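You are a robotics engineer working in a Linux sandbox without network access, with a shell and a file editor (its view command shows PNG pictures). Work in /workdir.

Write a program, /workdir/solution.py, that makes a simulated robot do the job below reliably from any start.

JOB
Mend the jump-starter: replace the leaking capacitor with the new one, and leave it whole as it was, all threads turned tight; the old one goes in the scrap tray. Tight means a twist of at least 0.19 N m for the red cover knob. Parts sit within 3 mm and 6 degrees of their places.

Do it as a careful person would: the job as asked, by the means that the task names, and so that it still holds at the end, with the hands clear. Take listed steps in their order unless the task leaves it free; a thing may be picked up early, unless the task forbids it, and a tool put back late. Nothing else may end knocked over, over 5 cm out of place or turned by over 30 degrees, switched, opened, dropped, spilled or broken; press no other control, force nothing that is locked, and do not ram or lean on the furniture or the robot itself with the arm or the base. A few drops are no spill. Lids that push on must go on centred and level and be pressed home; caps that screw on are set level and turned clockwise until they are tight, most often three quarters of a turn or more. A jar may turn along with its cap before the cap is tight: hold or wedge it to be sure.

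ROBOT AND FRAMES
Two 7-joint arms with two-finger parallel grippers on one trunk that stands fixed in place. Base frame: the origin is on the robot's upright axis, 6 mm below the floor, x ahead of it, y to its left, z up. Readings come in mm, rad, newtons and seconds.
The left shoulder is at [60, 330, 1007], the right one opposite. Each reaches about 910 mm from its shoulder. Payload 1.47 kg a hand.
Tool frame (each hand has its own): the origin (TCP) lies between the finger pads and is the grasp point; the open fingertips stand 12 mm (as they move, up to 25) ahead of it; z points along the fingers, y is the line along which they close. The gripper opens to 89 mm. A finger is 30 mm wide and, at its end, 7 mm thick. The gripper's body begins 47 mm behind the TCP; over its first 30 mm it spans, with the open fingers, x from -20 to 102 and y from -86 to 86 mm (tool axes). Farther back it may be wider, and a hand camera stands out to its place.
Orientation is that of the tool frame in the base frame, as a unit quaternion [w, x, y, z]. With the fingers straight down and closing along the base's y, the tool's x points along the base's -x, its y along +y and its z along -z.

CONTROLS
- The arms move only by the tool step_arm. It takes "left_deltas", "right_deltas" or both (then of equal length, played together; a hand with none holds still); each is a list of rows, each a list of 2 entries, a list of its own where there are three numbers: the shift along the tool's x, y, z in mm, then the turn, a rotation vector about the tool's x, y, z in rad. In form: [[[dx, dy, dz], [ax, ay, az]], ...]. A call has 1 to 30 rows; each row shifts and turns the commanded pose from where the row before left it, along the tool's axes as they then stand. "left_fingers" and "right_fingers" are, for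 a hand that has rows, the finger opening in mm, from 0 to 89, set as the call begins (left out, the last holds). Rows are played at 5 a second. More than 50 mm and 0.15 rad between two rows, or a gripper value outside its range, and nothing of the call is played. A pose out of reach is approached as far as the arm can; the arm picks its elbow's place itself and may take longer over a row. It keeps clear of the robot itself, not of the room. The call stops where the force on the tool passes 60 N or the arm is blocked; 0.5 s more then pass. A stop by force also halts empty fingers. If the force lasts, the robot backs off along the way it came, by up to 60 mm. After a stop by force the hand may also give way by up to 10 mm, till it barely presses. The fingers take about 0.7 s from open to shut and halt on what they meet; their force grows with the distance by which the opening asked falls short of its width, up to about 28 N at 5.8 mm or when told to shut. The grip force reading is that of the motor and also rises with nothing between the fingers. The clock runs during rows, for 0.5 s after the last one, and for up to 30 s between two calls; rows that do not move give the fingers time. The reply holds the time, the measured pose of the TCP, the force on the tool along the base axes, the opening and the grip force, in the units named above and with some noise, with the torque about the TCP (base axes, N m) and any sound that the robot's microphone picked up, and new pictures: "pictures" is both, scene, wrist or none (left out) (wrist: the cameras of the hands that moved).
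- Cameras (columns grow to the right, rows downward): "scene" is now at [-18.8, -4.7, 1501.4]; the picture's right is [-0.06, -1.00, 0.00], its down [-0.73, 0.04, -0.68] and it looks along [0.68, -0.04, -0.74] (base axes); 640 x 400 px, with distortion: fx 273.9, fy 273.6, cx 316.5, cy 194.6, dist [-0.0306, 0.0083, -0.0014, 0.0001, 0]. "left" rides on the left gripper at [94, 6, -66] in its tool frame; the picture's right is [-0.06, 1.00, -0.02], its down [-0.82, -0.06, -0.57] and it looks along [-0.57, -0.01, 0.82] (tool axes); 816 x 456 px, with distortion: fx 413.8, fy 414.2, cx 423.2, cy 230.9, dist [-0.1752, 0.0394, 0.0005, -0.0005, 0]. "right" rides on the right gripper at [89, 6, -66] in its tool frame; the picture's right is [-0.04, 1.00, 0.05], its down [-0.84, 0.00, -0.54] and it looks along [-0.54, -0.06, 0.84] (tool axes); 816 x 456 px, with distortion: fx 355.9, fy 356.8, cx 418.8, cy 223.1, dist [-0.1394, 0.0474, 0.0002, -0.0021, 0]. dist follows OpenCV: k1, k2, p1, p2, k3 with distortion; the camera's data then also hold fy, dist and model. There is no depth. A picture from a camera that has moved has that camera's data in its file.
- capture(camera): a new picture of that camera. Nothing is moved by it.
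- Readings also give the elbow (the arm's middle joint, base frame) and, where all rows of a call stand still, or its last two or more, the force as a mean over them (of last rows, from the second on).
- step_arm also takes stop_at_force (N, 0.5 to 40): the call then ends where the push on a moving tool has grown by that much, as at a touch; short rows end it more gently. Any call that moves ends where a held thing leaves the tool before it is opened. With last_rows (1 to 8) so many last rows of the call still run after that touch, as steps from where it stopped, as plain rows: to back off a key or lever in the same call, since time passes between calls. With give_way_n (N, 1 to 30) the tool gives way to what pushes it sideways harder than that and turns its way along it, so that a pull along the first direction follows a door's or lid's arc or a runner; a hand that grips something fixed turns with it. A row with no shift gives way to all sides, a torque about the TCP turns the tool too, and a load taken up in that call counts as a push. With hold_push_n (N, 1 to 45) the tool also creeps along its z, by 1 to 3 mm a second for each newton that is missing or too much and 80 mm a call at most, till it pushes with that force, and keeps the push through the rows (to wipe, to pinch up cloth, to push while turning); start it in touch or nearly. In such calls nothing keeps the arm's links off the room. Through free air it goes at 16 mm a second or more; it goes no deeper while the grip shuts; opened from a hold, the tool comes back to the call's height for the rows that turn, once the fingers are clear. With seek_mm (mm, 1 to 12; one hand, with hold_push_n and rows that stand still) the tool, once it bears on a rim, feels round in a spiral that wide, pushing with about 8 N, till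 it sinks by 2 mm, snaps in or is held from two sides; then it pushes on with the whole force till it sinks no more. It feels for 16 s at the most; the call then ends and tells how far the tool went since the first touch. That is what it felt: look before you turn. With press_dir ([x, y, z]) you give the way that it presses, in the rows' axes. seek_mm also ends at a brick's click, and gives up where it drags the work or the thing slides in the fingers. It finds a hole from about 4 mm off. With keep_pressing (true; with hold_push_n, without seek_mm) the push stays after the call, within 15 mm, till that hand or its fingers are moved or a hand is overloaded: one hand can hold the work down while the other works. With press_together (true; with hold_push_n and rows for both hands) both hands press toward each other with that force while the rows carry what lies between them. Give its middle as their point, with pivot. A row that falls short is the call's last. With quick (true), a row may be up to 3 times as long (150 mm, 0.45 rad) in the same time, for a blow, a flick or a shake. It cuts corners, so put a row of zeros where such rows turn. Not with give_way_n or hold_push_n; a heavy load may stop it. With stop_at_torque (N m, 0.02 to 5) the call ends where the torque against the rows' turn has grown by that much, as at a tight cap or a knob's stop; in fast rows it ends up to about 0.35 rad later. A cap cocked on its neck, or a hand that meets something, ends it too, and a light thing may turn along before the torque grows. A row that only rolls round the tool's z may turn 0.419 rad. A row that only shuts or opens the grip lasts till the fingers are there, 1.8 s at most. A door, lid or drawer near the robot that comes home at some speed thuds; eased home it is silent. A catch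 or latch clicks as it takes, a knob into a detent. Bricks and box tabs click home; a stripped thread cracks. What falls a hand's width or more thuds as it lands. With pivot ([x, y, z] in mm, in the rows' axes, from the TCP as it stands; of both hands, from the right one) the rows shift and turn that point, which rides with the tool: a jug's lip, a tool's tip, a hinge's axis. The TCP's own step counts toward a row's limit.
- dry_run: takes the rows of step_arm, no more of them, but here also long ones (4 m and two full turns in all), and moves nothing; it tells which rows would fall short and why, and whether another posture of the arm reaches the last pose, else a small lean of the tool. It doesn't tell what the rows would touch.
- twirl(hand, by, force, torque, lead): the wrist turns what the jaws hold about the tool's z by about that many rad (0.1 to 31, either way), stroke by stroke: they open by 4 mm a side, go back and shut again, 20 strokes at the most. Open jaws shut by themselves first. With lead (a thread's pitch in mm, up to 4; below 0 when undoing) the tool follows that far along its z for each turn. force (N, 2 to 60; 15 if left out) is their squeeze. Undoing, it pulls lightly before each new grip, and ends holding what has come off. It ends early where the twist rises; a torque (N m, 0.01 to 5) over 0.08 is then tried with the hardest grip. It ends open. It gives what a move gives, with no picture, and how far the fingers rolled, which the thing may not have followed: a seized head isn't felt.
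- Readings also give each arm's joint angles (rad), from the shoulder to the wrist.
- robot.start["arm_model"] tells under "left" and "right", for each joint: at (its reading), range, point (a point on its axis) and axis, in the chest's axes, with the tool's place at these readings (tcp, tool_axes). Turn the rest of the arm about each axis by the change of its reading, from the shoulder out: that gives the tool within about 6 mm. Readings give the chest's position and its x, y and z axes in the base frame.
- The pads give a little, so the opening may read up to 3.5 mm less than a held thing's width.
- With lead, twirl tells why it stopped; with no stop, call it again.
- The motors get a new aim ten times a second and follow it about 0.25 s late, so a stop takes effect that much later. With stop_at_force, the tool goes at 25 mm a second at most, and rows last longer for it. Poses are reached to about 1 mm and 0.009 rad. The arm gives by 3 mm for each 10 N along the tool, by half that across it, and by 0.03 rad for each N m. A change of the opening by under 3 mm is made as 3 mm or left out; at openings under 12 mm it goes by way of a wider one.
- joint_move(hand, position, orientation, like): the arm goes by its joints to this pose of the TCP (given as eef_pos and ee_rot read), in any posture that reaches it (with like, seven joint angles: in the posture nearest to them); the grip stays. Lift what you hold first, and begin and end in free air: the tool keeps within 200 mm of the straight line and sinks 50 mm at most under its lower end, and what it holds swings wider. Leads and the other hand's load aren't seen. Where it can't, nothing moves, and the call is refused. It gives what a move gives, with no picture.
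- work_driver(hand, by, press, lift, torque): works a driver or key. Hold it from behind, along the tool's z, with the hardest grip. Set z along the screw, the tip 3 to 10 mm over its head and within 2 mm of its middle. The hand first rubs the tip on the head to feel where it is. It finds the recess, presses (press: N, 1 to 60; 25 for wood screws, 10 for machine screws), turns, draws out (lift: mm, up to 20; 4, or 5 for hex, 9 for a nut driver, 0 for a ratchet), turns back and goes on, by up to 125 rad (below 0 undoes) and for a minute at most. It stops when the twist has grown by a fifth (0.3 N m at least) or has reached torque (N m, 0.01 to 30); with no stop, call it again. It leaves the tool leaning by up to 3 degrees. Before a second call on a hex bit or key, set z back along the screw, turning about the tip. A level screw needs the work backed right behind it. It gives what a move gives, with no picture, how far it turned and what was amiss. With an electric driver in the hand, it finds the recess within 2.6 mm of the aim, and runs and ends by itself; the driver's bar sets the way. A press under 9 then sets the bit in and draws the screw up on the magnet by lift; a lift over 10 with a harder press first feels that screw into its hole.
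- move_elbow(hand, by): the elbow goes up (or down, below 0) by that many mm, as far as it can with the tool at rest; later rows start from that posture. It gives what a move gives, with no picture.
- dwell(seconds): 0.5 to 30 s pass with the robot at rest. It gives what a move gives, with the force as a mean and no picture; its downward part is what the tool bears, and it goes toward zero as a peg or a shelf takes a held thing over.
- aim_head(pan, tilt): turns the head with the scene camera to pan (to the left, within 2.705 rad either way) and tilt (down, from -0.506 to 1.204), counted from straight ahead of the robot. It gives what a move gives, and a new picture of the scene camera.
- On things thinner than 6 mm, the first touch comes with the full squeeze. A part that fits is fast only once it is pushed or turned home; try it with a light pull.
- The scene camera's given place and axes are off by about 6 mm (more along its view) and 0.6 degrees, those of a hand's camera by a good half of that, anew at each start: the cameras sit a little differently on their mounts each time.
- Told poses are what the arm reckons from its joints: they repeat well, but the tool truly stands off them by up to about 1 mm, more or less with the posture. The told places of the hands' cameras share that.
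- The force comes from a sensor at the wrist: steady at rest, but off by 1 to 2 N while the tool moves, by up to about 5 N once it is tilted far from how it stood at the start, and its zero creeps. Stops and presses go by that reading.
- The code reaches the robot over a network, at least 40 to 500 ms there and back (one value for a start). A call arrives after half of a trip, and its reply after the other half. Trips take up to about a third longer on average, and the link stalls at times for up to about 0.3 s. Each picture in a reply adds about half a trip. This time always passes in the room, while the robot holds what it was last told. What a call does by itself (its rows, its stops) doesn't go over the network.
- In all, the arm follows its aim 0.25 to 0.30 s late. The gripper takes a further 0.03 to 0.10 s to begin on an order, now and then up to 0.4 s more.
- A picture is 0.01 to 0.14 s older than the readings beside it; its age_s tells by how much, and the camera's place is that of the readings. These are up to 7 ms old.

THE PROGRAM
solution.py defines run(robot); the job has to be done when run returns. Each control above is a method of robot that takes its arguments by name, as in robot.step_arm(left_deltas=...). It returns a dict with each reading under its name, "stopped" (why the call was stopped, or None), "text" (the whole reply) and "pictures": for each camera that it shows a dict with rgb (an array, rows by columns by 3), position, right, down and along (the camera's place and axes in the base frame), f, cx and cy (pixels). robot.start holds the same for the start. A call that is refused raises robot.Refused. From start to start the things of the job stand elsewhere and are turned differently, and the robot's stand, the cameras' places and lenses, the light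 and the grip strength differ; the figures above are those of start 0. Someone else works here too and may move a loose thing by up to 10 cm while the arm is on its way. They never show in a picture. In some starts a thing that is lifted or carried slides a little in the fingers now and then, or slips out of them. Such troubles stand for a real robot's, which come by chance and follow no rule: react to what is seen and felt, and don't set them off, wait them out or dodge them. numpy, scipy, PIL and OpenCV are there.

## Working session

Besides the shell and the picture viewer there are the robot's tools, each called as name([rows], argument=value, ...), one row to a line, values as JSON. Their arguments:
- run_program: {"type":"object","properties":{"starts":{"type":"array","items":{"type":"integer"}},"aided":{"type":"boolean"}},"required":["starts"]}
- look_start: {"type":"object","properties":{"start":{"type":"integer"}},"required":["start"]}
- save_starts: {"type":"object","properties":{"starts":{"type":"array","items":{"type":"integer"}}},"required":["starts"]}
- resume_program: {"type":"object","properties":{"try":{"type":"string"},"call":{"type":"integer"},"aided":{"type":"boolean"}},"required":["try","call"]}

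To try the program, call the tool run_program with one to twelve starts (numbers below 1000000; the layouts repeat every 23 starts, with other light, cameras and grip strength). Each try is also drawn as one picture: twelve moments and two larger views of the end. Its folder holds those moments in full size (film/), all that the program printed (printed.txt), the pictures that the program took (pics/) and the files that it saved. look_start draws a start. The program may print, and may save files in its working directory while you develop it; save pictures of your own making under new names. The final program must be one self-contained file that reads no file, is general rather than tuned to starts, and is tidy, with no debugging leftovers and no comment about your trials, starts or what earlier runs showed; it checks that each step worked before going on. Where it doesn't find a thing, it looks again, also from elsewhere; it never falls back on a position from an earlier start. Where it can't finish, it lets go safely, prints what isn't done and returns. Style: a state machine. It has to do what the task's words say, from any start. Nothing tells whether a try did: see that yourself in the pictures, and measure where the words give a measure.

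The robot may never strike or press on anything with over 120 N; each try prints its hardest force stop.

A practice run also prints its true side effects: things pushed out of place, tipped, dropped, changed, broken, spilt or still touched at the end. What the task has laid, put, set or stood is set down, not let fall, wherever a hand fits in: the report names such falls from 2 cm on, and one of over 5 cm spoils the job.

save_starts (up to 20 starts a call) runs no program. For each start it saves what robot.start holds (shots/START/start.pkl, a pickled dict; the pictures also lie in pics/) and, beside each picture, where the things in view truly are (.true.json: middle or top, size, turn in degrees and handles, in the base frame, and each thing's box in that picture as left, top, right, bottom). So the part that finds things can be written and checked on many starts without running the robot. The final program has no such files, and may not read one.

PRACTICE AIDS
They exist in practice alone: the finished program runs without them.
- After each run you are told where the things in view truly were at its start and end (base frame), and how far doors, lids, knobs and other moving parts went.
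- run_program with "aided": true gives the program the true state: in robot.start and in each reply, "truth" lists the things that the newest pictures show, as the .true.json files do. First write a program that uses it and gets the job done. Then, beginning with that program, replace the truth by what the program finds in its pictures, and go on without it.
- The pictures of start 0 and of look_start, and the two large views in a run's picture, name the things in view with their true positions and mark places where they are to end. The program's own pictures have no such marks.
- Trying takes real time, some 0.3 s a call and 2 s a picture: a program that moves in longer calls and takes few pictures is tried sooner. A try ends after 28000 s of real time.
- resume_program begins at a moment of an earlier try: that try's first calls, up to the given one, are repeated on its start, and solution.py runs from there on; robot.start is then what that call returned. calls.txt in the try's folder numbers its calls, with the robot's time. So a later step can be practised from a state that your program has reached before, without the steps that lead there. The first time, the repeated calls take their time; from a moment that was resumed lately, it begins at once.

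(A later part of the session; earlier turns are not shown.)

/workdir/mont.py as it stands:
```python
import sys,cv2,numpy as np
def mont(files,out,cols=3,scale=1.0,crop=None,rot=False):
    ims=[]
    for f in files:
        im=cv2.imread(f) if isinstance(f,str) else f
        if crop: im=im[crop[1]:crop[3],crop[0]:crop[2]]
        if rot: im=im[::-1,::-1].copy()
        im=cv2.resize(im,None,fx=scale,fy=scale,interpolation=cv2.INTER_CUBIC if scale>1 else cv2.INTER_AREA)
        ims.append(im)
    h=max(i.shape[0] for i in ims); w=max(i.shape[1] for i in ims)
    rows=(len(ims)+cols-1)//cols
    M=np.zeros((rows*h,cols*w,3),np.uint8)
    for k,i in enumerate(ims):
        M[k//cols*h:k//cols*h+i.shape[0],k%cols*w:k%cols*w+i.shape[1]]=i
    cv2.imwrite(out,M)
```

run_program(starts=[47,50,53,66], aided=true)

```text
start 47: the program ran to its end; ended at 762 s after 367 calls; force stops 0; side effects: none; picture: runs/018_start47/film.png
truly, at the start (base frame, mm): capacitor middle [804.0, 196.0, 770.0], turned 20.0 degrees; black cover middle [703.0, 151.0, 801.0], turned -76.0 degrees; red cover knob middle [687.0, 216.0, 829.0], turned -76.0 degrees; red cover knob middle [720.0, 86.0, 829.0], turned -76.0 degrees; jump scrap top [689.0, -44.0, 744.0], turned -73.0 degrees; boxed cell middle [605.0, -167.0, 758.0], turned -76.0 degrees; scrap tray middle [689.0, -44.0, 755.0], turned -73.0 degrees; card pack middle [739.0, -158.0, 753.0], turned -132.0 degrees; shipping label middle [733.0, -331.0, 816.0], turned -85.0 degrees; jump-starter case middle [702.0, 151.0, 786.0], turned -76.0 degrees; label feeder middle [766.0, -328.0, 778.0], turned -85.0 degrees
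truly, at the end (base frame, mm): black cover middle [703.0, 150.0, 801.0], turned -77.0 degrees; red cover knob middle [688.0, 214.0, 829.0], turned -58.0 degrees; red cover knob middle [719.0, 85.0, 829.0], turned -137.0 degrees; leaking capacitor middle [692.0, -43.0, 774.0], turned 149.0 degrees; jump scrap top [689.0, -44.0, 744.0], turned -73.0 degrees; shipping label middle [733.0, -331.0, 816.0], turned -85.0 degrees; shipping box front bottom flap middle [711.0, -500.0, 742.0], turned to 0.0 degrees (shut 90.0, open 0.0); shipping box left bottom flap middle [734.0, -480.0, 749.0], turned to 0.0 degrees (shut 90.0, open 0.0); shipping box back bottom flap middle [612.0, -612.0, 752.0], turned to 0.0 degrees (shut 90.0, open 0.0); label feeder middle [766.0, -328.0, 778.0], turned -85.0 degrees; shipping box right bottom flap middle [594.0, -637.0, 745.0], turned to -0.0 degrees (shut 90.0, open 0.0); shipping box left wall middle [796.0, -535.0, 749.0], turned to 2.0 degrees (shut 90.0, open 0.0); boxed cell middle [605.0, -167.0, 758.0], turned -76.0 degrees; shipping box back wall middle [676.0, -669.0, 752.0], turned to 178.0 degrees (shut 90.0, open 0.0); jump-starter case middle [703.0, 149.0, 786.0], turned -77.0 degrees; card pack middle [739.0, -158.0, 753.0], turned -132.0 degrees
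truly, parts that move: shipping box front bottom flap turns from 90 (shut) to 0 (open) degrees: 0 at the start, 0 to 0 on the way, 0 at the end; shipping box left bottom flap turns from 90 (shut) to 0 (open) degrees: 0 at the start, 0 to 0 on the way, 0 at the end; shipping box back bottom flap turns from 90 (shut) to 0 (open) degrees: 0 at the start, 0 to 0 on the way, 0 at the end; shipping box right bottom flap turns from 90 (shut) to 0 (open) degrees: -0 at the start, -0 to -0 on the way, -0 at the end; shipping box left wall turns from 90 (shut) to 0 (open) degrees: 2 at the start, 2 to 2 on the way, 2 at the end; shipping box back wall turns from 90 (shut) to 0 (open) degrees: 178 at the start, 178 to 178 on the way, 178 at the end; shipping box left top flap turns from 90 (shut) to 0 (open) degrees: 0 at the start, 0 to 0 on the way, 0 at the end

start 50: the program ran to its end; ended at 1046 s after 407 calls; force stops 0; side effects: none; picture: runs/018_start50/film.png
truly, at the start (base frame, mm): capacitor middle [691.0, 232.0, 781.0], turned -123.0 degrees; black cover middle [707.0, 45.0, 814.0], turned -85.0 degrees; red cover knob middle [701.0, 117.0, 844.0], turned -85.0 degrees; red cover knob middle [714.0, -28.0, 844.0], turned -85.0 degrees; jump scrap top [652.0, -130.0, 752.0], turned -86.0 degrees; boxed cell middle [589.0, -259.0, 767.0], turned -130.0 degrees; scrap tray middle [652.0, -130.0, 763.0], turned -86.0 degrees; card pack middle [676.0, -293.0, 760.0], turned -131.0 degrees; jump-starter case middle [706.0, 44.0, 798.0], turned -85.0 degrees
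truly, at the end (base frame, mm): black cover middle [708.0, 44.0, 814.0], turned 95.0 degrees; red cover knob middle [701.0, 117.0, 844.0], turned 43.0 degrees; red cover knob middle [713.0, -28.0, 844.0], turned -93.0 degrees; leaking capacitor middle [654.0, -129.0, 784.0], turned -37.0 degrees; jump scrap top [652.0, -130.0, 752.0], turned -86.0 degrees; shipping label middle [678.0, -460.0, 823.0], turned -90.0 degrees; label feeder middle [711.0, -460.0, 786.0], turned -90.0 degrees; boxed cell middle [589.0, -259.0, 767.0], turned -130.0 degrees; card pack middle [676.0, -293.0, 760.0], turned -131.0 degrees; shipping box left bottom flap middle [605.0, -601.0, 757.0], turned to 0.0 degrees (shut 90.0, open 0.0); shipping box front bottom flap middle [580.0, -619.0, 750.0], turned to 0.0 degrees (shut 90.0, open 0.0); shipping box left wall middle [662.0, -661.0, 757.0], turned to 2.0 degrees (shut 90.0, open 0.0); shipping box back bottom flap middle [472.0, -722.0, 759.0], turned to 0.0 degrees (shut 90.0, open 0.0); scrap tray middle [652.0, -130.0, 763.0], turned -86.0 degrees; shipping box left top flap middle [718.0, -721.0, 757.0], turned to 0.0 degrees (shut 90.0, open 0.0); shipping box right bottom flap middle [452.0, -746.0, 753.0], turned to -0.0 degrees (shut 90.0, open 0.0)
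truly, parts that move: shipping box left bottom flap turns from 90 (shut) to 0 (open) degrees: 0 at the start, 0 to 0 on the way, 0 at the end; shipping box front bottom flap turns from 90 (shut) to 0 (open) degrees: 0 at the start, 0 to 0 on the way, 0 at the end; shipping box left wall turns from 90 (shut) to 0 (open) degrees: 2 at the start, 2 to 2 on the way, 2 at the end; shipping box back bottom flap turns from 90 (shut) to 0 (open) degrees: 0 at the start, 0 to 0 on the way, 0 at the end; shipping box left top flap turns from 90 (shut) to 0 (open) degrees: 0 at the start, 0 to 0 on the way, 0 at the end; shipping box right bottom flap turns from 90 (shut) to 0 (open) degrees: -0 at the start, -0 to -0 on the way, -0 at the end

start 53: the program ran to its end; ended at 643 s after 309 calls; force stops 0; side effects: none; picture: runs/018_start53/film.png
truly, at the start (base frame, mm): capacitor middle [664.0, 132.0, 765.0], turned -129.0 degrees; black cover middle [668.0, -33.0, 799.0], turned -87.0 degrees; red cover knob middle [664.0, 43.0, 831.0], turned -87.0 degrees; red cover knob middle [672.0, -109.0, 831.0], turned -87.0 degrees; jump scrap top [641.0, -224.0, 735.0], turned -104.0 degrees; scrap tray middle [641.0, -224.0, 746.0], turned -104.0 degrees; boxed cell middle [564.0, -391.0, 775.0], turned -20.0 degrees; jump-starter case middle [667.0, -33.0, 782.0], turned -87.0 degrees; card pack middle [703.0, -373.0, 743.0], turned -148.0 degrees
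truly, at the end (base frame, mm): capacitor middle [665.0, 13.0, 784.0], turned -86.0 degrees; capacitor middle [668.0, -33.0, 784.0], turned -86.0 degrees; capacitor middle [673.0, 123.0, 765.0], turned -40.0 degrees; black cover middle [559.0, -33.0, 755.0], turned -86.0 degrees; red cover knob middle [590.0, 111.0, 739.0], turned -22.0 degrees; red cover knob middle [536.0, -177.0, 739.0], turned 19.0 degrees; leaking capacitor middle [640.0, -226.0, 769.0], turned -78.0 degrees; jump scrap top [641.0, -224.0, 735.0], turned -104.0 degrees; boxed cell middle [564.0, -391.0, 775.0], turned -20.0 degrees; shipping label middle [676.0, -532.0, 806.0], turned -89.0 degrees; label feeder middle [709.0, -532.0, 769.0], turned -89.0 degrees; card pack middle [703.0, -373.0, 743.0], turned -148.0 degrees; scrap tray middle [641.0, -224.0, 746.0], turned -104.0 degrees; shipping box left bottom flap middle [683.0, -698.0, 739.0], turned to 0.0 degrees (shut 90.0, open 0.0); shipping box front bottom flap middle [663.0, -721.0, 733.0], turned to 0.0 degrees (shut 90.0, open 0.0); shipping box left wall middle [751.0, -745.0, 739.0], turned to 2.0 degrees (shut 90.0, open 0.0)
truly, parts that move: shipping box left bottom flap turns from 90 (shut) to 0 (open) degrees: 0 at the start, 0 to 0 on the way, 0 at the end; shipping box front bottom flap turns from 90 (shut) to 0 (open) degrees: 0 at the start, 0 to 0 on the way, 0 at the end; shipping box left wall turns from 90 (shut) to 0 (open) degrees: 2 at the start, 2 to 2 on the way, 2 at the end

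start 66: the program ran to its end; ended at 744 s after 340 calls; force stops 0; side effects: none; picture: runs/018_start66/film.png
truly, at the start (base frame, mm): capacitor middle [553.0, 125.0, 775.0], turned 20.0 degrees; black cover middle [693.0, 158.0, 811.0], turned -90.0 degrees; red cover knob middle [693.0, 236.0, 843.0], turned -90.0 degrees; red cover knob middle [692.0, 81.0, 843.0], turned -90.0 degrees; jump scrap top [667.0, -47.0, 745.0], turned -87.0 degrees; boxed cell middle [583.0, -204.0, 759.0], turned -103.0 degrees; scrap tray middle [667.0, -47.0, 755.0], turned -87.0 degrees; card pack middle [669.0, -195.0, 753.0], turned -99.0 degrees
truly, at the end (base frame, mm): black cover middle [692.0, 159.0, 811.0], turned -91.0 degrees; red cover knob middle [693.0, 236.0, 843.0], turned 27.0 degrees; red cover knob middle [690.0, 80.0, 843.0], turned -106.0 degrees; leaking capacitor middle [666.0, -48.0, 779.0], turned 167.0 degrees; jump scrap top [667.0, -47.0, 745.0], turned -87.0 degrees; shipping label middle [703.0, -363.0, 816.0], turned -87.0 degrees; label feeder middle [735.0, -361.0, 778.0], turned -87.0 degrees; shipping box left bottom flap middle [664.0, -573.0, 749.0], turned to 0.0 degrees (shut 90.0, open 0.0); shipping box front bottom flap middle [669.0, -603.0, 743.0], turned to 0.0 degrees (shut 90.0, open 0.0); shipping box left wall middle [744.0, -550.0, 749.0], turned to 2.0 degrees (shut 90.0, open 0.0); boxed cell middle [583.0, -204.0, 759.0], turned -103.0 degrees; shipping box middle [752.0, -579.0, 743.0], turned -74.0 degrees; card pack middle [669.0, -195.0, 753.0], turned -99.0 degrees; shipping box left top flap middle [823.0, -527.0, 749.0], turned to 0.0 degrees (shut 90.0, open 0.0); jump-starter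 case middle [691.0, 158.0, 793.0], turned -91.0 degrees; shipping box front top flap middle [835.0, -555.0, 743.0], turned to 0.0 degrees (shut 90.0, open 0.0)
truly, parts that move: shipping box left bottom flap turns from 90 (shut) to 0 (open) degrees: 0 at the start, 0 to 0 on the way, 0 at the end; shipping box front bottom flap turns from 90 (shut) to 0 (open) degrees: 0 at the start, 0 to 0 on the way, 0 at the end; shipping box left wall turns from 90 (shut) to 0 (open) degrees: 2 at the start, 2 to 2 on the way, 2 at the end; shipping box left top flap turns from 90 (shut) to 0 (open) degrees: 0 at the start, 0 to 0 on the way, 0 at the end; shipping box back bottom flap turns from 90 (shut) to 0 (open) degrees: 0 at the start, 0 to 0 on the way, 0 at the end; shipping box front top flap turns from 90 (shut) to 0 (open) degrees: 0 at the start, 0 to 0 on the way, 0 at the end
```

```bash
cd /workdir; for s in 47 50 53 66; do echo "--- $s"; grep -v "^[0-9]* [lr] t\|PIC\|^     |\|^    srch" runs/018_start$s/log.txt | cut -c1-130 | grep -v "^== STATE" | tail -42; done
```

```text
--- 47
   STAIN 1.00 [-1.9 -0.5 17.0]
   STAIN -0.82 [-40.1 0.0 17.0]
   CASE True [703.1 149.6 740.9] 104.15 s0.977 err [-0.1 -0.7] yaw 0.2 z -0.1 tilt 0 srch 0.88[-1 1] sup 0.97
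   HOLD -0.8 44.8
   PART True scrap tray [690.4 -43.3 740.9] err [1.4 0.7] yaw -0.1 z -0.1 tilt 0 srch 1.00[1 0]
   PART True leaking capacitor [691.3 -42.2 744.9] err [-0.7 0.8] yaw -43.2 z 0.9 tilt 0 srch 0.81[-5 5]
   PART True new capacitor [804.3 195.8 740.9] err [0.3 -0.2] yaw -18.0 z -0.1 tilt 0 srch 0.94[1 0]
   PART True new capacitor [804.6 196.1 740.9] err [0.6 0.1] yaw -17.2 z -0.1 tilt 0 srch 0.91[1 0]
   HOLD -0.4 45.1
   CASE True [703.1 149.5 740.9] 104.17 s0.977 err [-0.1 -0.7] yaw 0.2 z -0.1 tilt 0 srch 0.92[-1 1] sup 1.00
   CASE True [703.1 149.5 740.9] 104.17 s0.977 err [-0.1 -0.8] yaw 0.2 z -0.1 tilt 0 srch 0.85[-1 1] sup 0.97
   SEATED new capacitor [-0.4 -0.2  0. ] 1.0
   PART True cover [600.7 153.5 740.9] err [-0.3 -0.5] yaw 0.3 z -0.1 tilt 0 srch 0.97[0 0]
   HOLD 0.1 25.8
   CASE True [703.2 149.1 740.9] 104.19 s0.977 err [0.0 -1.2] yaw 0.2 z -0.1 tilt 0 srch 0.98[0 0] sup 0.96
   SEATED cover [-0.6  0.8  0. ] 0.9157894736842105
   PART True left knob [679.3 285.2 740.9] err [-0.7 0.2] yaw 35.6 z -0.1 tilt 0 srch 1.00[0 0]
   PART True left knob [679.2 285.0 740.9] err [-0.8 0.0] yaw 35.7 z -0.1 tilt 0 srch 0.99[0 -1]
   HOLD -0.0 15.2
   CASE True [703.2 149.5 740.9] 104.19 s0.977 err [-0.0 -0.8] yaw 0.2 z -0.1 tilt 0 srch 0.90[0 2] sup 1.00
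   CASE True [703.0 149.9 740.9] 104.15 s0.977 err [-0.1 -0.4] yaw 0.1 z -0.1 tilt 0 srch 0.99[0 1] sup 0.98
   KNOB [-0.1  0.5 15.2]
   PART True right knob [595.0 13.2 740.9] err [-0.0 0.2] yaw 21.4 z -0.1 tilt 0 srch 1.00[0 -1]
   PART False right knob [595.0 13.2 740.9] err [-18.0 -80.8] yaw 22.4 z -0.1 tilt 0 srch 0.00[0 0]
fit_knob: the right knob is not where it was
   CASE True [702.9 150.0 740.9] 104.18 s0.977 err [-0.2 -0.3] yaw 0.2 z -0.1 tilt 0 srch 0.95[1 -1] sup 0.97
   PART True scrap tray [688.5 -44.1 740.9] err [-0.5 -0.1] yaw -0.9 z -0.1 tilt 0 srch 0.93[-1 1]
   PART False right knob [595.0 13.2 740.9] err [-18.0 -80.8] yaw 22.4 z -0.1 tilt 0 srch 0.00[0 0]
   PART True leaking capacitor [691.9 -43.2 744.9] err [-0.1 -0.2] yaw -47.3 z 0.9 tilt 0 srch 0.82[0 -1]
   FIND right knob ('[614.2 93.0 740.9]', 'err [1.2 -1.0] yaw -81.0 z -0.1 tilt 0') srch 0.99[-5 0] srch 0.48[-1 1] srch 0.45[-1 -
   PART True right knob [613.0 93.5 740.9] err [0.0 -0.5] yaw -82.1 z -0.1 tilt 0 srch 1.00[-1 0]
   PART True right knob [612.6 93.5 740.9] err [-0.4 -0.5] yaw -80.0 z -0.1 tilt 0 srch 0.99[-1 0]
   HOLD -0.1 15.0
   CASE True [703.4 150.0 740.9] 104.19 s0.977 err [0.2 -0.3] yaw 0.2 z -0.1 tilt 0 srch 0.98[0 -1] sup 0.96
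   CASE True [703.7 149.5 740.9] 104.27 s0.977 err [0.5 -0.8] yaw 0.3 z -0.1 tilt 0 srch 0.97[0 -1] sup 0.99
   KNOB [-0.7  0.6 15.2]
   CASE True [703.0 148.8 740.9] 104.04 s0.977 err [-0.2 -0.4] yaw 0.0 z -0.1 tilt 0 srch 0.92[-1 0] sup 0.97
   KNOB [-0.   0.2 18.1]
   KNOB [ 0.3  2.1 21.7]
The left knob is turned to 0.31 N m.
The right knob is turned to 0.41 N m.
The capacitor is replaced, the jump-starter is closed and the old one is in the scrap tray.
--- 50
   SEATED new capacitor [ 0.5 -0.1  0. ] 1.0
   PART True cover [601.7 44.2 747.3] err [-0.3 -0.8] yaw 0.0 z -0.7 tilt 0 srch 0.86[1 0]
fit_cover: the left hand met something on its way
   CASE True [707.5 44.1 747.3] 95.11 s1.073 err [0.3 -0.0] yaw 0.1 z -0.7 tilt 0 srch 0.74[1 -1] sup 0.97
   PART True scrap tray [651.5 -129.8 747.3] err [-0.5 0.2] yaw -1.1 z -0.7 tilt 0 srch 0.89[0 0]
   PART False cover [601.7 44.2 747.3] err [15.7 -55.8] yaw 0.0 z -0.7 tilt 0 srch 0.31[-11 13]
   PART True left knob [643.2 183.5 747.3] err [0.2 -0.5] yaw 37.2 z -0.7 tilt 0 srch 0.89[0 1]
   PART False right knob [553.0 -129.0 747.3] err [0.0 0.0] yaw 28.2 z -0.7 tilt 0 srch 0.00[0 0]
   PART True leaking capacitor [655.0 -129.8 751.3] err [1.0 -0.8] yaw -58.8 z -0.7 tilt 0 srch 0.72[0 -1]
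   FIND cover ('[634.6 -5.4 747.3]', 'err [48.6 -105.4] yaw 0.7 z -0.7 tilt 0') srch 0.58[25 -47] srch 0.58[22 -74] srch 0.49[45 -
   FIND right knob ('[704.8 -162.6 747.3]', 'err [151.8 -33.6] yaw -67.0 z -0.7 tilt 0') srch 0.37[1 1] srch 0.36[4 -3] srch 0.43[
fit_cover: no hand gets at the cover
   CASE True [707.4 44.2 747.3] 95.05 s1.073 err [0.2 0.1] yaw 0.1 z -0.7 tilt 0 srch 0.84[-1 0] sup 0.98
   PART True scrap tray [650.2 -131.5 747.3] err [-1.8 -1.5] yaw -0.0 z -0.7 tilt 0 srch 0.97[-1 -1]
   PART False cover [634.6 -5.4 747.3] err [48.6 -105.4] yaw 0.7 z -0.7 tilt 0 srch 0.37[10 13]
   PART True left knob [643.6 184.0 747.3] err [0.6 0.0] yaw 35.4 z -0.7 tilt 0 srch 1.00[0 0]
   PART False right knob [704.8 -162.6 747.3] err [151.8 -33.6] yaw -67.0 z -0.7 tilt 0 srch 0.17[-4 -3]
   PART True leaking capacitor [654.5 -129.6 751.3] err [0.5 -0.6] yaw -57.5 z -0.7 tilt 0 srch 0.63[-1 1]
   FIND cover ('[587.2 99.6 747.3]', 'err [1.2 -0.4] yaw -0.3 z -0.7 tilt 0') srch 0.42[86 12] srch 0.97[-2 82] srch 0.97[10 -80]
   FIND right knob ('[553.0 -129.0 747.3]', 'err [0.0 0.0] yaw -67.0 z -0.7 tilt 0') srch 1.00[0 0] srch 0.41[0 -4] srch 0.36[1 7]
   PART True cover [586.0 100.2 747.3] err [0.0 0.2] yaw -0.3 z -0.7 tilt 0 srch 0.96[-1 0]
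   HOLD 0.1 29.8
   CASE True [707.4 44.0 747.3] 95.09 s1.073 err [0.2 -0.2] yaw 0.1 z -0.7 tilt 0 srch 0.94[0 -2] sup 0.97
   SEATED cover [ 0.6 -0.1  0. ] 0.9866666666666667
   PART True left knob [643.4 183.2 747.3] err [0.4 -0.8] yaw 35.4 z -0.7 tilt 0 srch 1.00[0 0]
   PART True left knob [643.4 183.2 747.3] err [0.4 -0.8] yaw 35.4 z -0.7 tilt 0 srch 0.99[0 1]
   HOLD -0.2 15.7
   CASE True [707.3 43.8 747.3] 95.16 s1.073 err [0.1 -0.3] yaw 0.2 z -0.7 tilt 0 srch 0.83[-1 1] sup 1.00
   CASE True [707.4 44.0 747.3] 95.07 s1.073 err [0.2 -0.1] yaw 0.1 z -0.7 tilt 0 srch 0.98[0 1] sup 0.99
   KNOB [-0.4  0.6 15.5]
   PART True right knob [553.0 -129.2 747.3] err [0.0 -0.2] yaw -68.1 z -0.7 tilt 0 srch 1.00[0 0]
   PART True right knob [552.9 -129.4 747.3] err [-0.1 -0.4] yaw -67.5 z -0.7 tilt 0 srch 1.00[1 0]
   HOLD -0.2 17.1
   CASE True [707.5 44.4 747.3] 95.08 s1.073 err [0.3 -0.7] yaw 0.1 z -0.7 tilt 0 srch 0.77[0 -1] sup 0.98
   CASE True [707.7 44.1 747.3] 95.05 s1.073 err [0.5 -1.1] yaw 0.0 z -0.7 tilt 0 srch 0.99[0 -1] sup 0.98
   KNOB [-0.5  0.4 17.5]
   CASE True [706.9 44.4 747.3] 95.02 s1.073 err [-0.3 0.3] yaw 0.0 z -0.7 tilt 0 srch 0.92[-1 0] sup 0.98
   KNOB [ 0.2 -0.4 18.4]
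   KNOB [ 0.3 -0.4 18.4]
The left knob is turned to 0.34 N m.
The right knob is turned to 0.34 N m.
The capacitor is replaced, the jump-starter is closed and the old one is in the scrap tray.
--- 53
   PART True left knob [589.2 111.3 730.4] err [-0.8 0.3] yaw -62.3 z -0.6 tilt 0 srch 1.00[0 1]
   PART True right knob [534.5 -177.1 730.4] err [-1.5 -0.1] yaw 74.5 z -0.6 tilt 0 srch 0.94[2 1]
   PART True leaking capacitor [640.0 -225.8 734.4] err [-0.0 0.2] yaw -33.4 z -0.6 tilt 0 srch 0.68[1 4]
   PART True new capacitor [673.3 122.8 730.4] err [0.3 -0.2] yaw -46.6 z -0.6 tilt 0 srch 0.44[1 -1]
   PART False new capacitor [673.3 122.8 730.4] err [0.3 -0.2] yaw -46.6 z -0.6 tilt 0 srch 0.38[-1 -1]
fit_capacitor: the new capacitor is not where it was
   CASE False [667.6 -32.3 730.4] 93.57 s1.113 err [-0.6 0.6] yaw -0.4 z -0.6 tilt 0 srch 0.46[0 0]
   CASE False [667.6 -32.3 730.4] 93.57 s1.113 err [-0.6 0.6] yaw -0.4 z -0.6 tilt 0 srch 0.46[0 0]
recover: the jump-starter is not to be seen
   CASE False [667.6 -32.3 730.4] 93.57 s1.113 err [-0.6 0.6] yaw -0.4 z -0.6 tilt 0 srch 0.46[0 0]
   CASE False [667.6 -32.3 730.4] 93.57 s1.113 err [-0.6 0.6] yaw -0.4 z -0.6 tilt 0 srch 0.46[0 0]
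recover: the jump-starter is not to be seen
   CASE True [667.6 -32.3 730.4] 93.60 s1.113 err [-0.6 0.6] yaw -0.4 z -0.6 tilt 0 srch 0.58[1 1] sup 0.98
   PART True scrap tray [640.3 -223.7 730.4] err [-0.7 0.3] yaw -0.2 z -0.6 tilt 0 srch 0.89[0 0]
   PART True new capacitor [673.0 123.2 730.4] err [-0.0 0.2] yaw -50.1 z -0.6 tilt 0 srch 0.61[0 1]
   PART True cover [558.4 -32.7 730.4] err [-0.6 0.3] yaw -0.2 z -0.6 tilt 0 srch 0.93[1 -1]
   PART True left knob [589.2 111.3 730.4] err [-0.8 0.3] yaw -59.2 z -0.6 tilt 0 srch 1.00[0 0]
   PART True right knob [534.4 -177.1 730.4] err [-1.6 -0.1] yaw 74.4 z -0.6 tilt 0 srch 0.96[2 1]
   PART True leaking capacitor [640.1 -225.8 734.4] err [0.1 0.2] yaw -44.2 z -0.6 tilt 0 srch 0.69[-1 0]
   PART True new capacitor [673.3 122.9 730.4] err [0.3 -0.1] yaw -49.6 z -0.6 tilt 0 srch 0.45[1 -1]
   PART False new capacitor [673.3 122.9 730.4] err [0.3 -0.1] yaw -49.6 z -0.6 tilt 0 srch 0.40[0 -1]
fit_capacitor: the new capacitor is not where it was
   CASE False [667.6 -32.3 730.4] 93.60 s1.113 err [-0.6 0.6] yaw -0.4 z -0.6 tilt 0 srch 0.46[0 0]
   CASE False [667.6 -32.3 730.4] 93.60 s1.113 err [-0.6 0.6] yaw -0.4 z -0.6 tilt 0 srch 0.45[-1 0]
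recover: the jump-starter is not to be seen
   CASE False [667.6 -32.3 730.4] 93.60 s1.113 err [-0.6 0.6] yaw -0.4 z -0.6 tilt 0 srch 0.45[0 0]
   CASE False [667.6 -32.3 730.4] 93.60 s1.113 err [-0.6 0.6] yaw -0.4 z -0.6 tilt 0 srch 0.45[0 0]
recover: the jump-starter is not to be seen
   CASE True [667.7 -32.2 730.4] 93.66 s1.113 err [-0.5 0.7] yaw -0.3 z -0.6 tilt 0 srch 0.58[1 1] sup 0.98
   PART True scrap tray [640.5 -223.5 730.4] err [-0.5 0.5] yaw -0.3 z -0.6 tilt 0 srch 0.92[0 0]
   PART True new capacitor [673.1 123.1 730.4] err [0.1 0.1] yaw -46.6 z -0.6 tilt 0 srch 0.61[0 1]
   PART True cover [558.4 -32.5 730.4] err [-0.6 0.5] yaw -0.2 z -0.6 tilt 0 srch 0.97[1 0]
   PART True left knob [589.4 111.3 730.4] err [-0.6 0.3] yaw -58.4 z -0.6 tilt 0 srch 1.00[1 0]
   PART True right knob [534.7 -176.9 730.4] err [-1.3 0.1] yaw 74.4 z -0.6 tilt 0 srch 0.97[2 1]
   PART True leaking capacitor [640.2 -225.8 734.4] err [0.2 0.2] yaw -37.7 z -0.6 tilt 0 srch 0.68[-1 0]
   PART True new capacitor [673.3 123.1 730.4] err [0.3 0.1] yaw -46.5 z -0.6 tilt 0 srch 0.44[1 -1]
   PART False new capacitor [673.3 123.1 730.4] err [0.3 0.1] yaw -46.5 z -0.6 tilt 0 srch 0.39[-1 -1]
fit_capacitor: the new capacitor is not where it was
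   CASE False [667.7 -32.2 730.4] 93.66 s1.113 err [-0.5 0.7] yaw -0.3 z -0.6 tilt 0 srch 0.46[0 0]
   CASE False [667.7 -32.2 730.4] 93.66 s1.113 err [-0.5 0.7] yaw -0.3 z -0.6 tilt 0 srch 0.44[0 -1]
recover: the jump-starter is not to be seen
The job is not done: it stands before the step fit_capacitor.
--- 66
   CASE True [693.6 159.1 739.2] 89.66 s1.147 err [0.4 1.1] yaw -0.3 z -1.8 tilt 0 srch 0.99[0 0] sup 1.00
   KNOB [-0.1  1.7 15.7]
   CASE True [692.9 162.0 739.2] 89.83 s1.147 err [-0.3 3.0] yaw -0.2 z -1.8 tilt 0 srch 0.98[-1 3] sup 1.00
   KNOB [ 0.7 -0.2 15.7]
   CASE True [692.6 160.1 739.2] 89.46 s1.147 err [0.4 2.1] yaw 0.5 z -1.8 tilt 0 srch 0.96[0 -3] sup 0.98
   HOLD 0.3 29.7
   CASE True [692.5 160.3 739.2] 89.48 s1.147 err [0.3 2.3] yaw 0.5 z -1.8 tilt 0 srch 0.99[-1 -1] sup 1.00
   STAIN -1.00 [41.5 -0.1 17.0]
   STAIN -0.69 [0.1 -0.1 17.0]
   STAIN 1.00 [-40.7 5.7 17.0]
   CASE True [692.6 160.1 739.2] 89.47 s1.147 err [0.4 2.1] yaw 0.5 z -1.8 tilt 0 srch 0.82[0 -1] sup 0.97
   HOLD -0.3 49.0
   PART True scrap tray [666.5 -46.0 739.2] err [-0.5 1.0] yaw 0.3 z -1.8 tilt 0 srch 0.97[0 2]
   PART True leaking capacitor [656.4 -42.2 743.2] err [-9.6 5.8] yaw -75.2 z -1.8 tilt 0 srch 0.84[-9 4]
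   PART True new capacitor [552.8 127.1 739.2] err [-0.2 2.1] yaw -18.9 z -1.8 tilt 0 srch 0.81[0 1]
   PART True new capacitor [552.8 127.2 739.2] err [-0.2 2.2] yaw -19.3 z -1.8 tilt 0 srch 0.77[1 1]
   HOLD -0.3 48.9
   CASE True [692.0 161.0 739.2] 89.46 s1.147 err [-0.2 3.0] yaw 0.5 z -1.8 tilt 0 srch 0.65[0 1] sup 0.97
   CASE True [692.1 160.5 739.2] 89.45 s1.147 err [-0.1 2.6] yaw 0.4 z -1.8 tilt 0 srch 0.84[0 -1] sup 0.95
   SEATED new capacitor [ 0.3 -0.6  0. ] 1.0
   PART True cover [583.7 266.6 739.2] err [-0.3 0.6] yaw 0.5 z -1.8 tilt 0 srch 0.87[0 1]
   HOLD 0.6 29.7
   CASE True [692.8 159.7 739.2] 89.47 s1.147 err [0.6 1.7] yaw 0.5 z -1.8 tilt 0 srch 0.95[1 -2] sup 0.98
   SEATED cover [0.1 0.8 0. ] 0.8787878787878788
   PART True left knob [691.2 316.9 739.2] err [0.2 0.9] yaw 46.6 z -1.8 tilt 0 srch 1.00[0 2]
   PART True left knob [691.4 316.0 739.2] err [0.4 0.0] yaw 46.0 z -1.8 tilt 0 srch 0.99[0 -1]
   HOLD -0.3 15.3
   CASE True [692.9 159.1 739.2] 89.47 s1.147 err [0.7 1.1] yaw 0.5 z -1.8 tilt 0 srch 0.84[-1 1] sup 1.00
   CASE True [692.5 159.4 739.2] 89.49 s1.147 err [0.3 1.4] yaw 0.5 z -1.8 tilt 0 srch 0.99[0 1] sup 0.99
   KNOB [ 0.2  0.1 15.7]
   PART True right knob [592.8 64.3 739.2] err [0.8 3.3] yaw -50.7 z -1.8 tilt 0 srch 1.00[-3 1]
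   PART True right knob [593.2 64.2 739.2] err [1.2 3.2] yaw -51.0 z -1.8 tilt 0 srch 1.00[0 0]
   HOLD -0.4 16.2
   CASE True [692.1 161.6 739.2] 89.52 s1.147 err [-0.1 3.6] yaw 0.5 z -1.8 tilt 0 srch 0.68[-1 2] sup 1.00
   CASE True [691.1 161.4 739.2] 89.07 s1.147 err [-0.1 3.4] yaw 0.1 z -1.8 tilt 0 srch 0.98[-1 -1] sup 1.00
   KNOB [ 0.8 -1.6 15.7]
   CASE True [692.0 159.4 739.2] 89.18 s1.147 err [0.8 1.4] yaw 0.2 z -1.8 tilt 0 srch 0.87[1 -2] sup 1.00
   KNOB [ 0.2 -0.4 18.6]
   KNOB [-0.9 -0.3 20.1]
The left knob is turned to 0.38 N m.
The right knob is turned to 0.29 N m.
The capacitor is replaced, the jump-starter is closed and the old one is in the scrap tray.
```

```bash
cd /workdir && python3 -c "
from mont import mont
import glob
f=sorted(glob.glob('runs/018_start53/pics/*.png'))
mont(f[-6:],'/tmp/m.png',cols=2,scale=0.9)"; awk '/STATE loosen/{f=1} /STATE remove_knob/{f=0} f' runs/018_start47/log.txt | cut -c1-140 | head -44
```

```text
== STATE loosen
29 r t61 withdraw/travel/look_at [560.2 -428.3 969.9] h-60.3 l0.3 e[0.2 1.7 -0.1] F[0.2 -0.3 -0.2] tw-0.01 g 88.8
30 l t65 travel/look_at/view_case [701.9 158.8 892.3] h104.1 l-0.2 e[0.6 0.5 0.4] F[0.3 -0.1 -0.3] tw-0.00 g 88.8
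31 PIC left look_at/view_case/grip_knobs
   CASE True [703.0 150.7 740.9] 104.07 s0.977 err [-0.2 -0.5] yaw 0.1 z -0.1 tilt 0 srch 0.93[0 0] sup 0.97
32 l t67 straddle_knob/grip_knobs/loosen [687.0 215.4 863.3] h89.2 l-12.3 e[0.1 0.3 0.5] F[0.2 -0.3 -0.1] tw-0.00 g 41.6
33 PIC left straddle_knob/grip_knobs/loosen
   KNOB [ 0.2  0.5 18.1]
    srch 1.00[0 0]
34 l t68 reach/straddle/straddle_knob [687.0 215.4 863.3] h89.2 l-12.1 e[-0.1 -0.2 0.5] F[0.2 -0.1 -0.3] tw0.01 g 41.6
35 l t70 ease/straddle/straddle_knob [687.0 215.7 840.3] h89.2 l-12.1 e[-0.1 0.1 0.3] F[0.3 0.1 0.0] tw-0.00 g 41.6
36 l t71 grip_knobs/loosen [687.0 215.8 840.4] h89.2 l-12.1 e[-0.1 0.2 0.4] F[0.3 0.0 -0.2] tw-0.00 g 41.6
37 l t73 set_fingers/shut_on/grip_knobs [687.0 215.8 840.4] h89.2 l-12.1 e[-0.1 0.2 0.4] F[-0.7 0.2 0.2] tw0.10 g 24.8
38 r t77 straddle_knob/grip_knobs/loosen [720.4 85.0 864.6] h-120.9 l-35.6 e[1.2 -1.3 -1.8] F[0.6 -0.2 -0.1] tw0.05 g 41.6
39 PIC right straddle_knob/grip_knobs/loosen
   KNOB [ 0.3 -0.2 21.7]
    srch 0.98[-1 -1]
40 r t79 reach/straddle/straddle_knob [720.3 86.1 864.4] h-120.9 l-35.6 e[0.8 -0.0 -2.0] F[0.7 -0.2 0.0] tw0.07 g 41.6
41 r t80 reach/straddle/straddle_knob [719.1 86.2 866.2] h-121.0 l-36.0 e[-0.3 0.1 -0.2] F[0.5 -0.3 0.1] tw0.06 g 41.6
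42 r t82 ease/straddle/straddle_knob [719.9 85.8 843.7] h-120.8 l-36.3 e[0.5 -0.3 0.1] F[0.4 -0.4 0.0] tw0.03 g 41.6
43 r t84 grip_knobs/loosen [719.8 85.8 843.6] h-120.8 l-36.1 e[0.4 -0.3 0.0] F[0.5 -0.3 0.4] tw0.04 g 41.6
44 r t85 set_fingers/shut_on/grip_knobs [719.6 86.0 843.6] h-120.8 l-36.2 e[0.1 -0.1 0.0] F[-0.2 0.0 0.4] tw-0.10 g 24.8
45 l t86 loosen [686.8 215.8 840.4] h92.0 l-12.1 e[-0.3 0.2 0.4] F[0.0 -0.1 0.9] tw-0.11 g 24.8
46 l t88 loosen [686.7 215.7 840.4] h95.1 l-12.1 e[-0.3 0.1 0.4] F[1.4 0.7 -0.2] tw0.02 g 24.8
47 l t89 loosen [686.9 215.7 840.4] h97.9 l-12.1 e[-0.2 0.1 0.4] F[0.7 0.3 -0.3] tw0.04 g 24.8
48 l t91 loosen [687.1 215.7 840.6] h101.1 l-12.1 e[0.0 0.1 0.6] F[-2.5 -0.4 2.0] tw-0.00 g 24.8
49 l t92 loosen [687.2 215.8 840.6] h104.0 l-12.1 e[0.1 0.1 0.6] F[-0.6 -0.2 0.0] tw-0.01 g 24.8
50 l t93 loosen [687.1 215.7 840.6] h106.9 l-12.1 e[0.0 0.1 0.6] F[0.2 0.0 0.1] tw0.01 g 24.8
51 l t94 loosen [687.1 215.7 840.6] h110.1 l-12.1 e[0.0 0.1 0.6] F[0.3 -0.3 0.0] tw0.01 g 24.8
52 l t96 loosen [686.8 215.8 840.5] h113.1 l-12.0 e[-0.2 0.2 0.5] F[0.2 0.2 0.5] tw-0.00 g 24.8
53 l t97 loosen [686.9 215.9 840.5] h116.0 l-12.1 e[-0.2 0.2 0.5] F[0.0 0.1 0.0] tw-0.00 g 24.8
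54 l t98 loosen [686.9 215.8 840.6] h119.1 l-12.1 e[-0.2 0.2 0.6] F[-0.7 0.1 0.9] tw0.02 g 24.8
55 r t100 loosen [719.7 86.0 843.6] h-117.7 l-36.2 e[0.2 -0.1 0.0] F[2.2 0.8 0.3] tw-0.08 g 24.8
56 r t101 loosen [719.7 86.0 843.6] h-114.6 l-36.2 e[0.3 -0.2 0.0] F[0.0 -0.7 0.3] tw0.04 g 24.8
57 r t102 loosen [719.6 86.1 843.8] h-112.0 l-36.2 e[0.1 -0.0 0.2] F[-0.5 -1.2 0.6] tw0.03 g 24.8
58 r t104 loosen [719.6 86.1 843.8] h-108.8 l-36.3 e[0.1 -0.1 0.2] F[1.8 0.4 0.1] tw-0.02 g 24.8
59 r t105 loosen [719.7 86.1 843.5] h-105.6 l-36.1 e[0.3 -0.1 -0.1] F[0.4 -0.7 0.6] tw0.03 g 24.8
60 r t106 loosen [719.7 86.1 843.5] h-102.9 l-36.2 e[0.2 -0.1 -0.1] F[0.1 -0.6 0.6] tw0.04 g 24.8
61 r t108 loosen [719.5 85.7 843.8] h-99.6 l-36.2 e[-0.0 -0.5 0.2] F[0.8 -0.4 0.1] tw0.07 g 24.8
62 r t109 loosen [719.5 85.7 843.8] h-96.9 l-36.2 e[0.1 -0.4 0.2] F[0.7 -0.1 0.2] tw0.04 g 24.8
63 r t110 loosen [719.6 86.0 843.6] h-93.7 l-36.2 e[0.2 -0.2 0.0] F[0.9 -0.3 0.1] tw0.05 g 24.8
64 r t112 loosen [719.6 86.0 843.6] h-90.8 l-36.2 e[0.2 -0.2 0.0] F[0.1 -0.1 -0.1] tw0.00 g 24.8
65 l t113 set_fingers/release_knobs/loosen [686.8 215.8 840.5] h119.1 l-12.1 e[-0.3 0.2 0.5] F[0.0 0.1 0.2] tw0.01 g 41.2
66 r t114 set_fingers/release_knobs/loosen [719.6 86.0 843.7] h-90.8 l-36.2 e[0.2 -0.2 0.1] F[0.5 -0.3 0.2] tw0.03 g 41.2
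```

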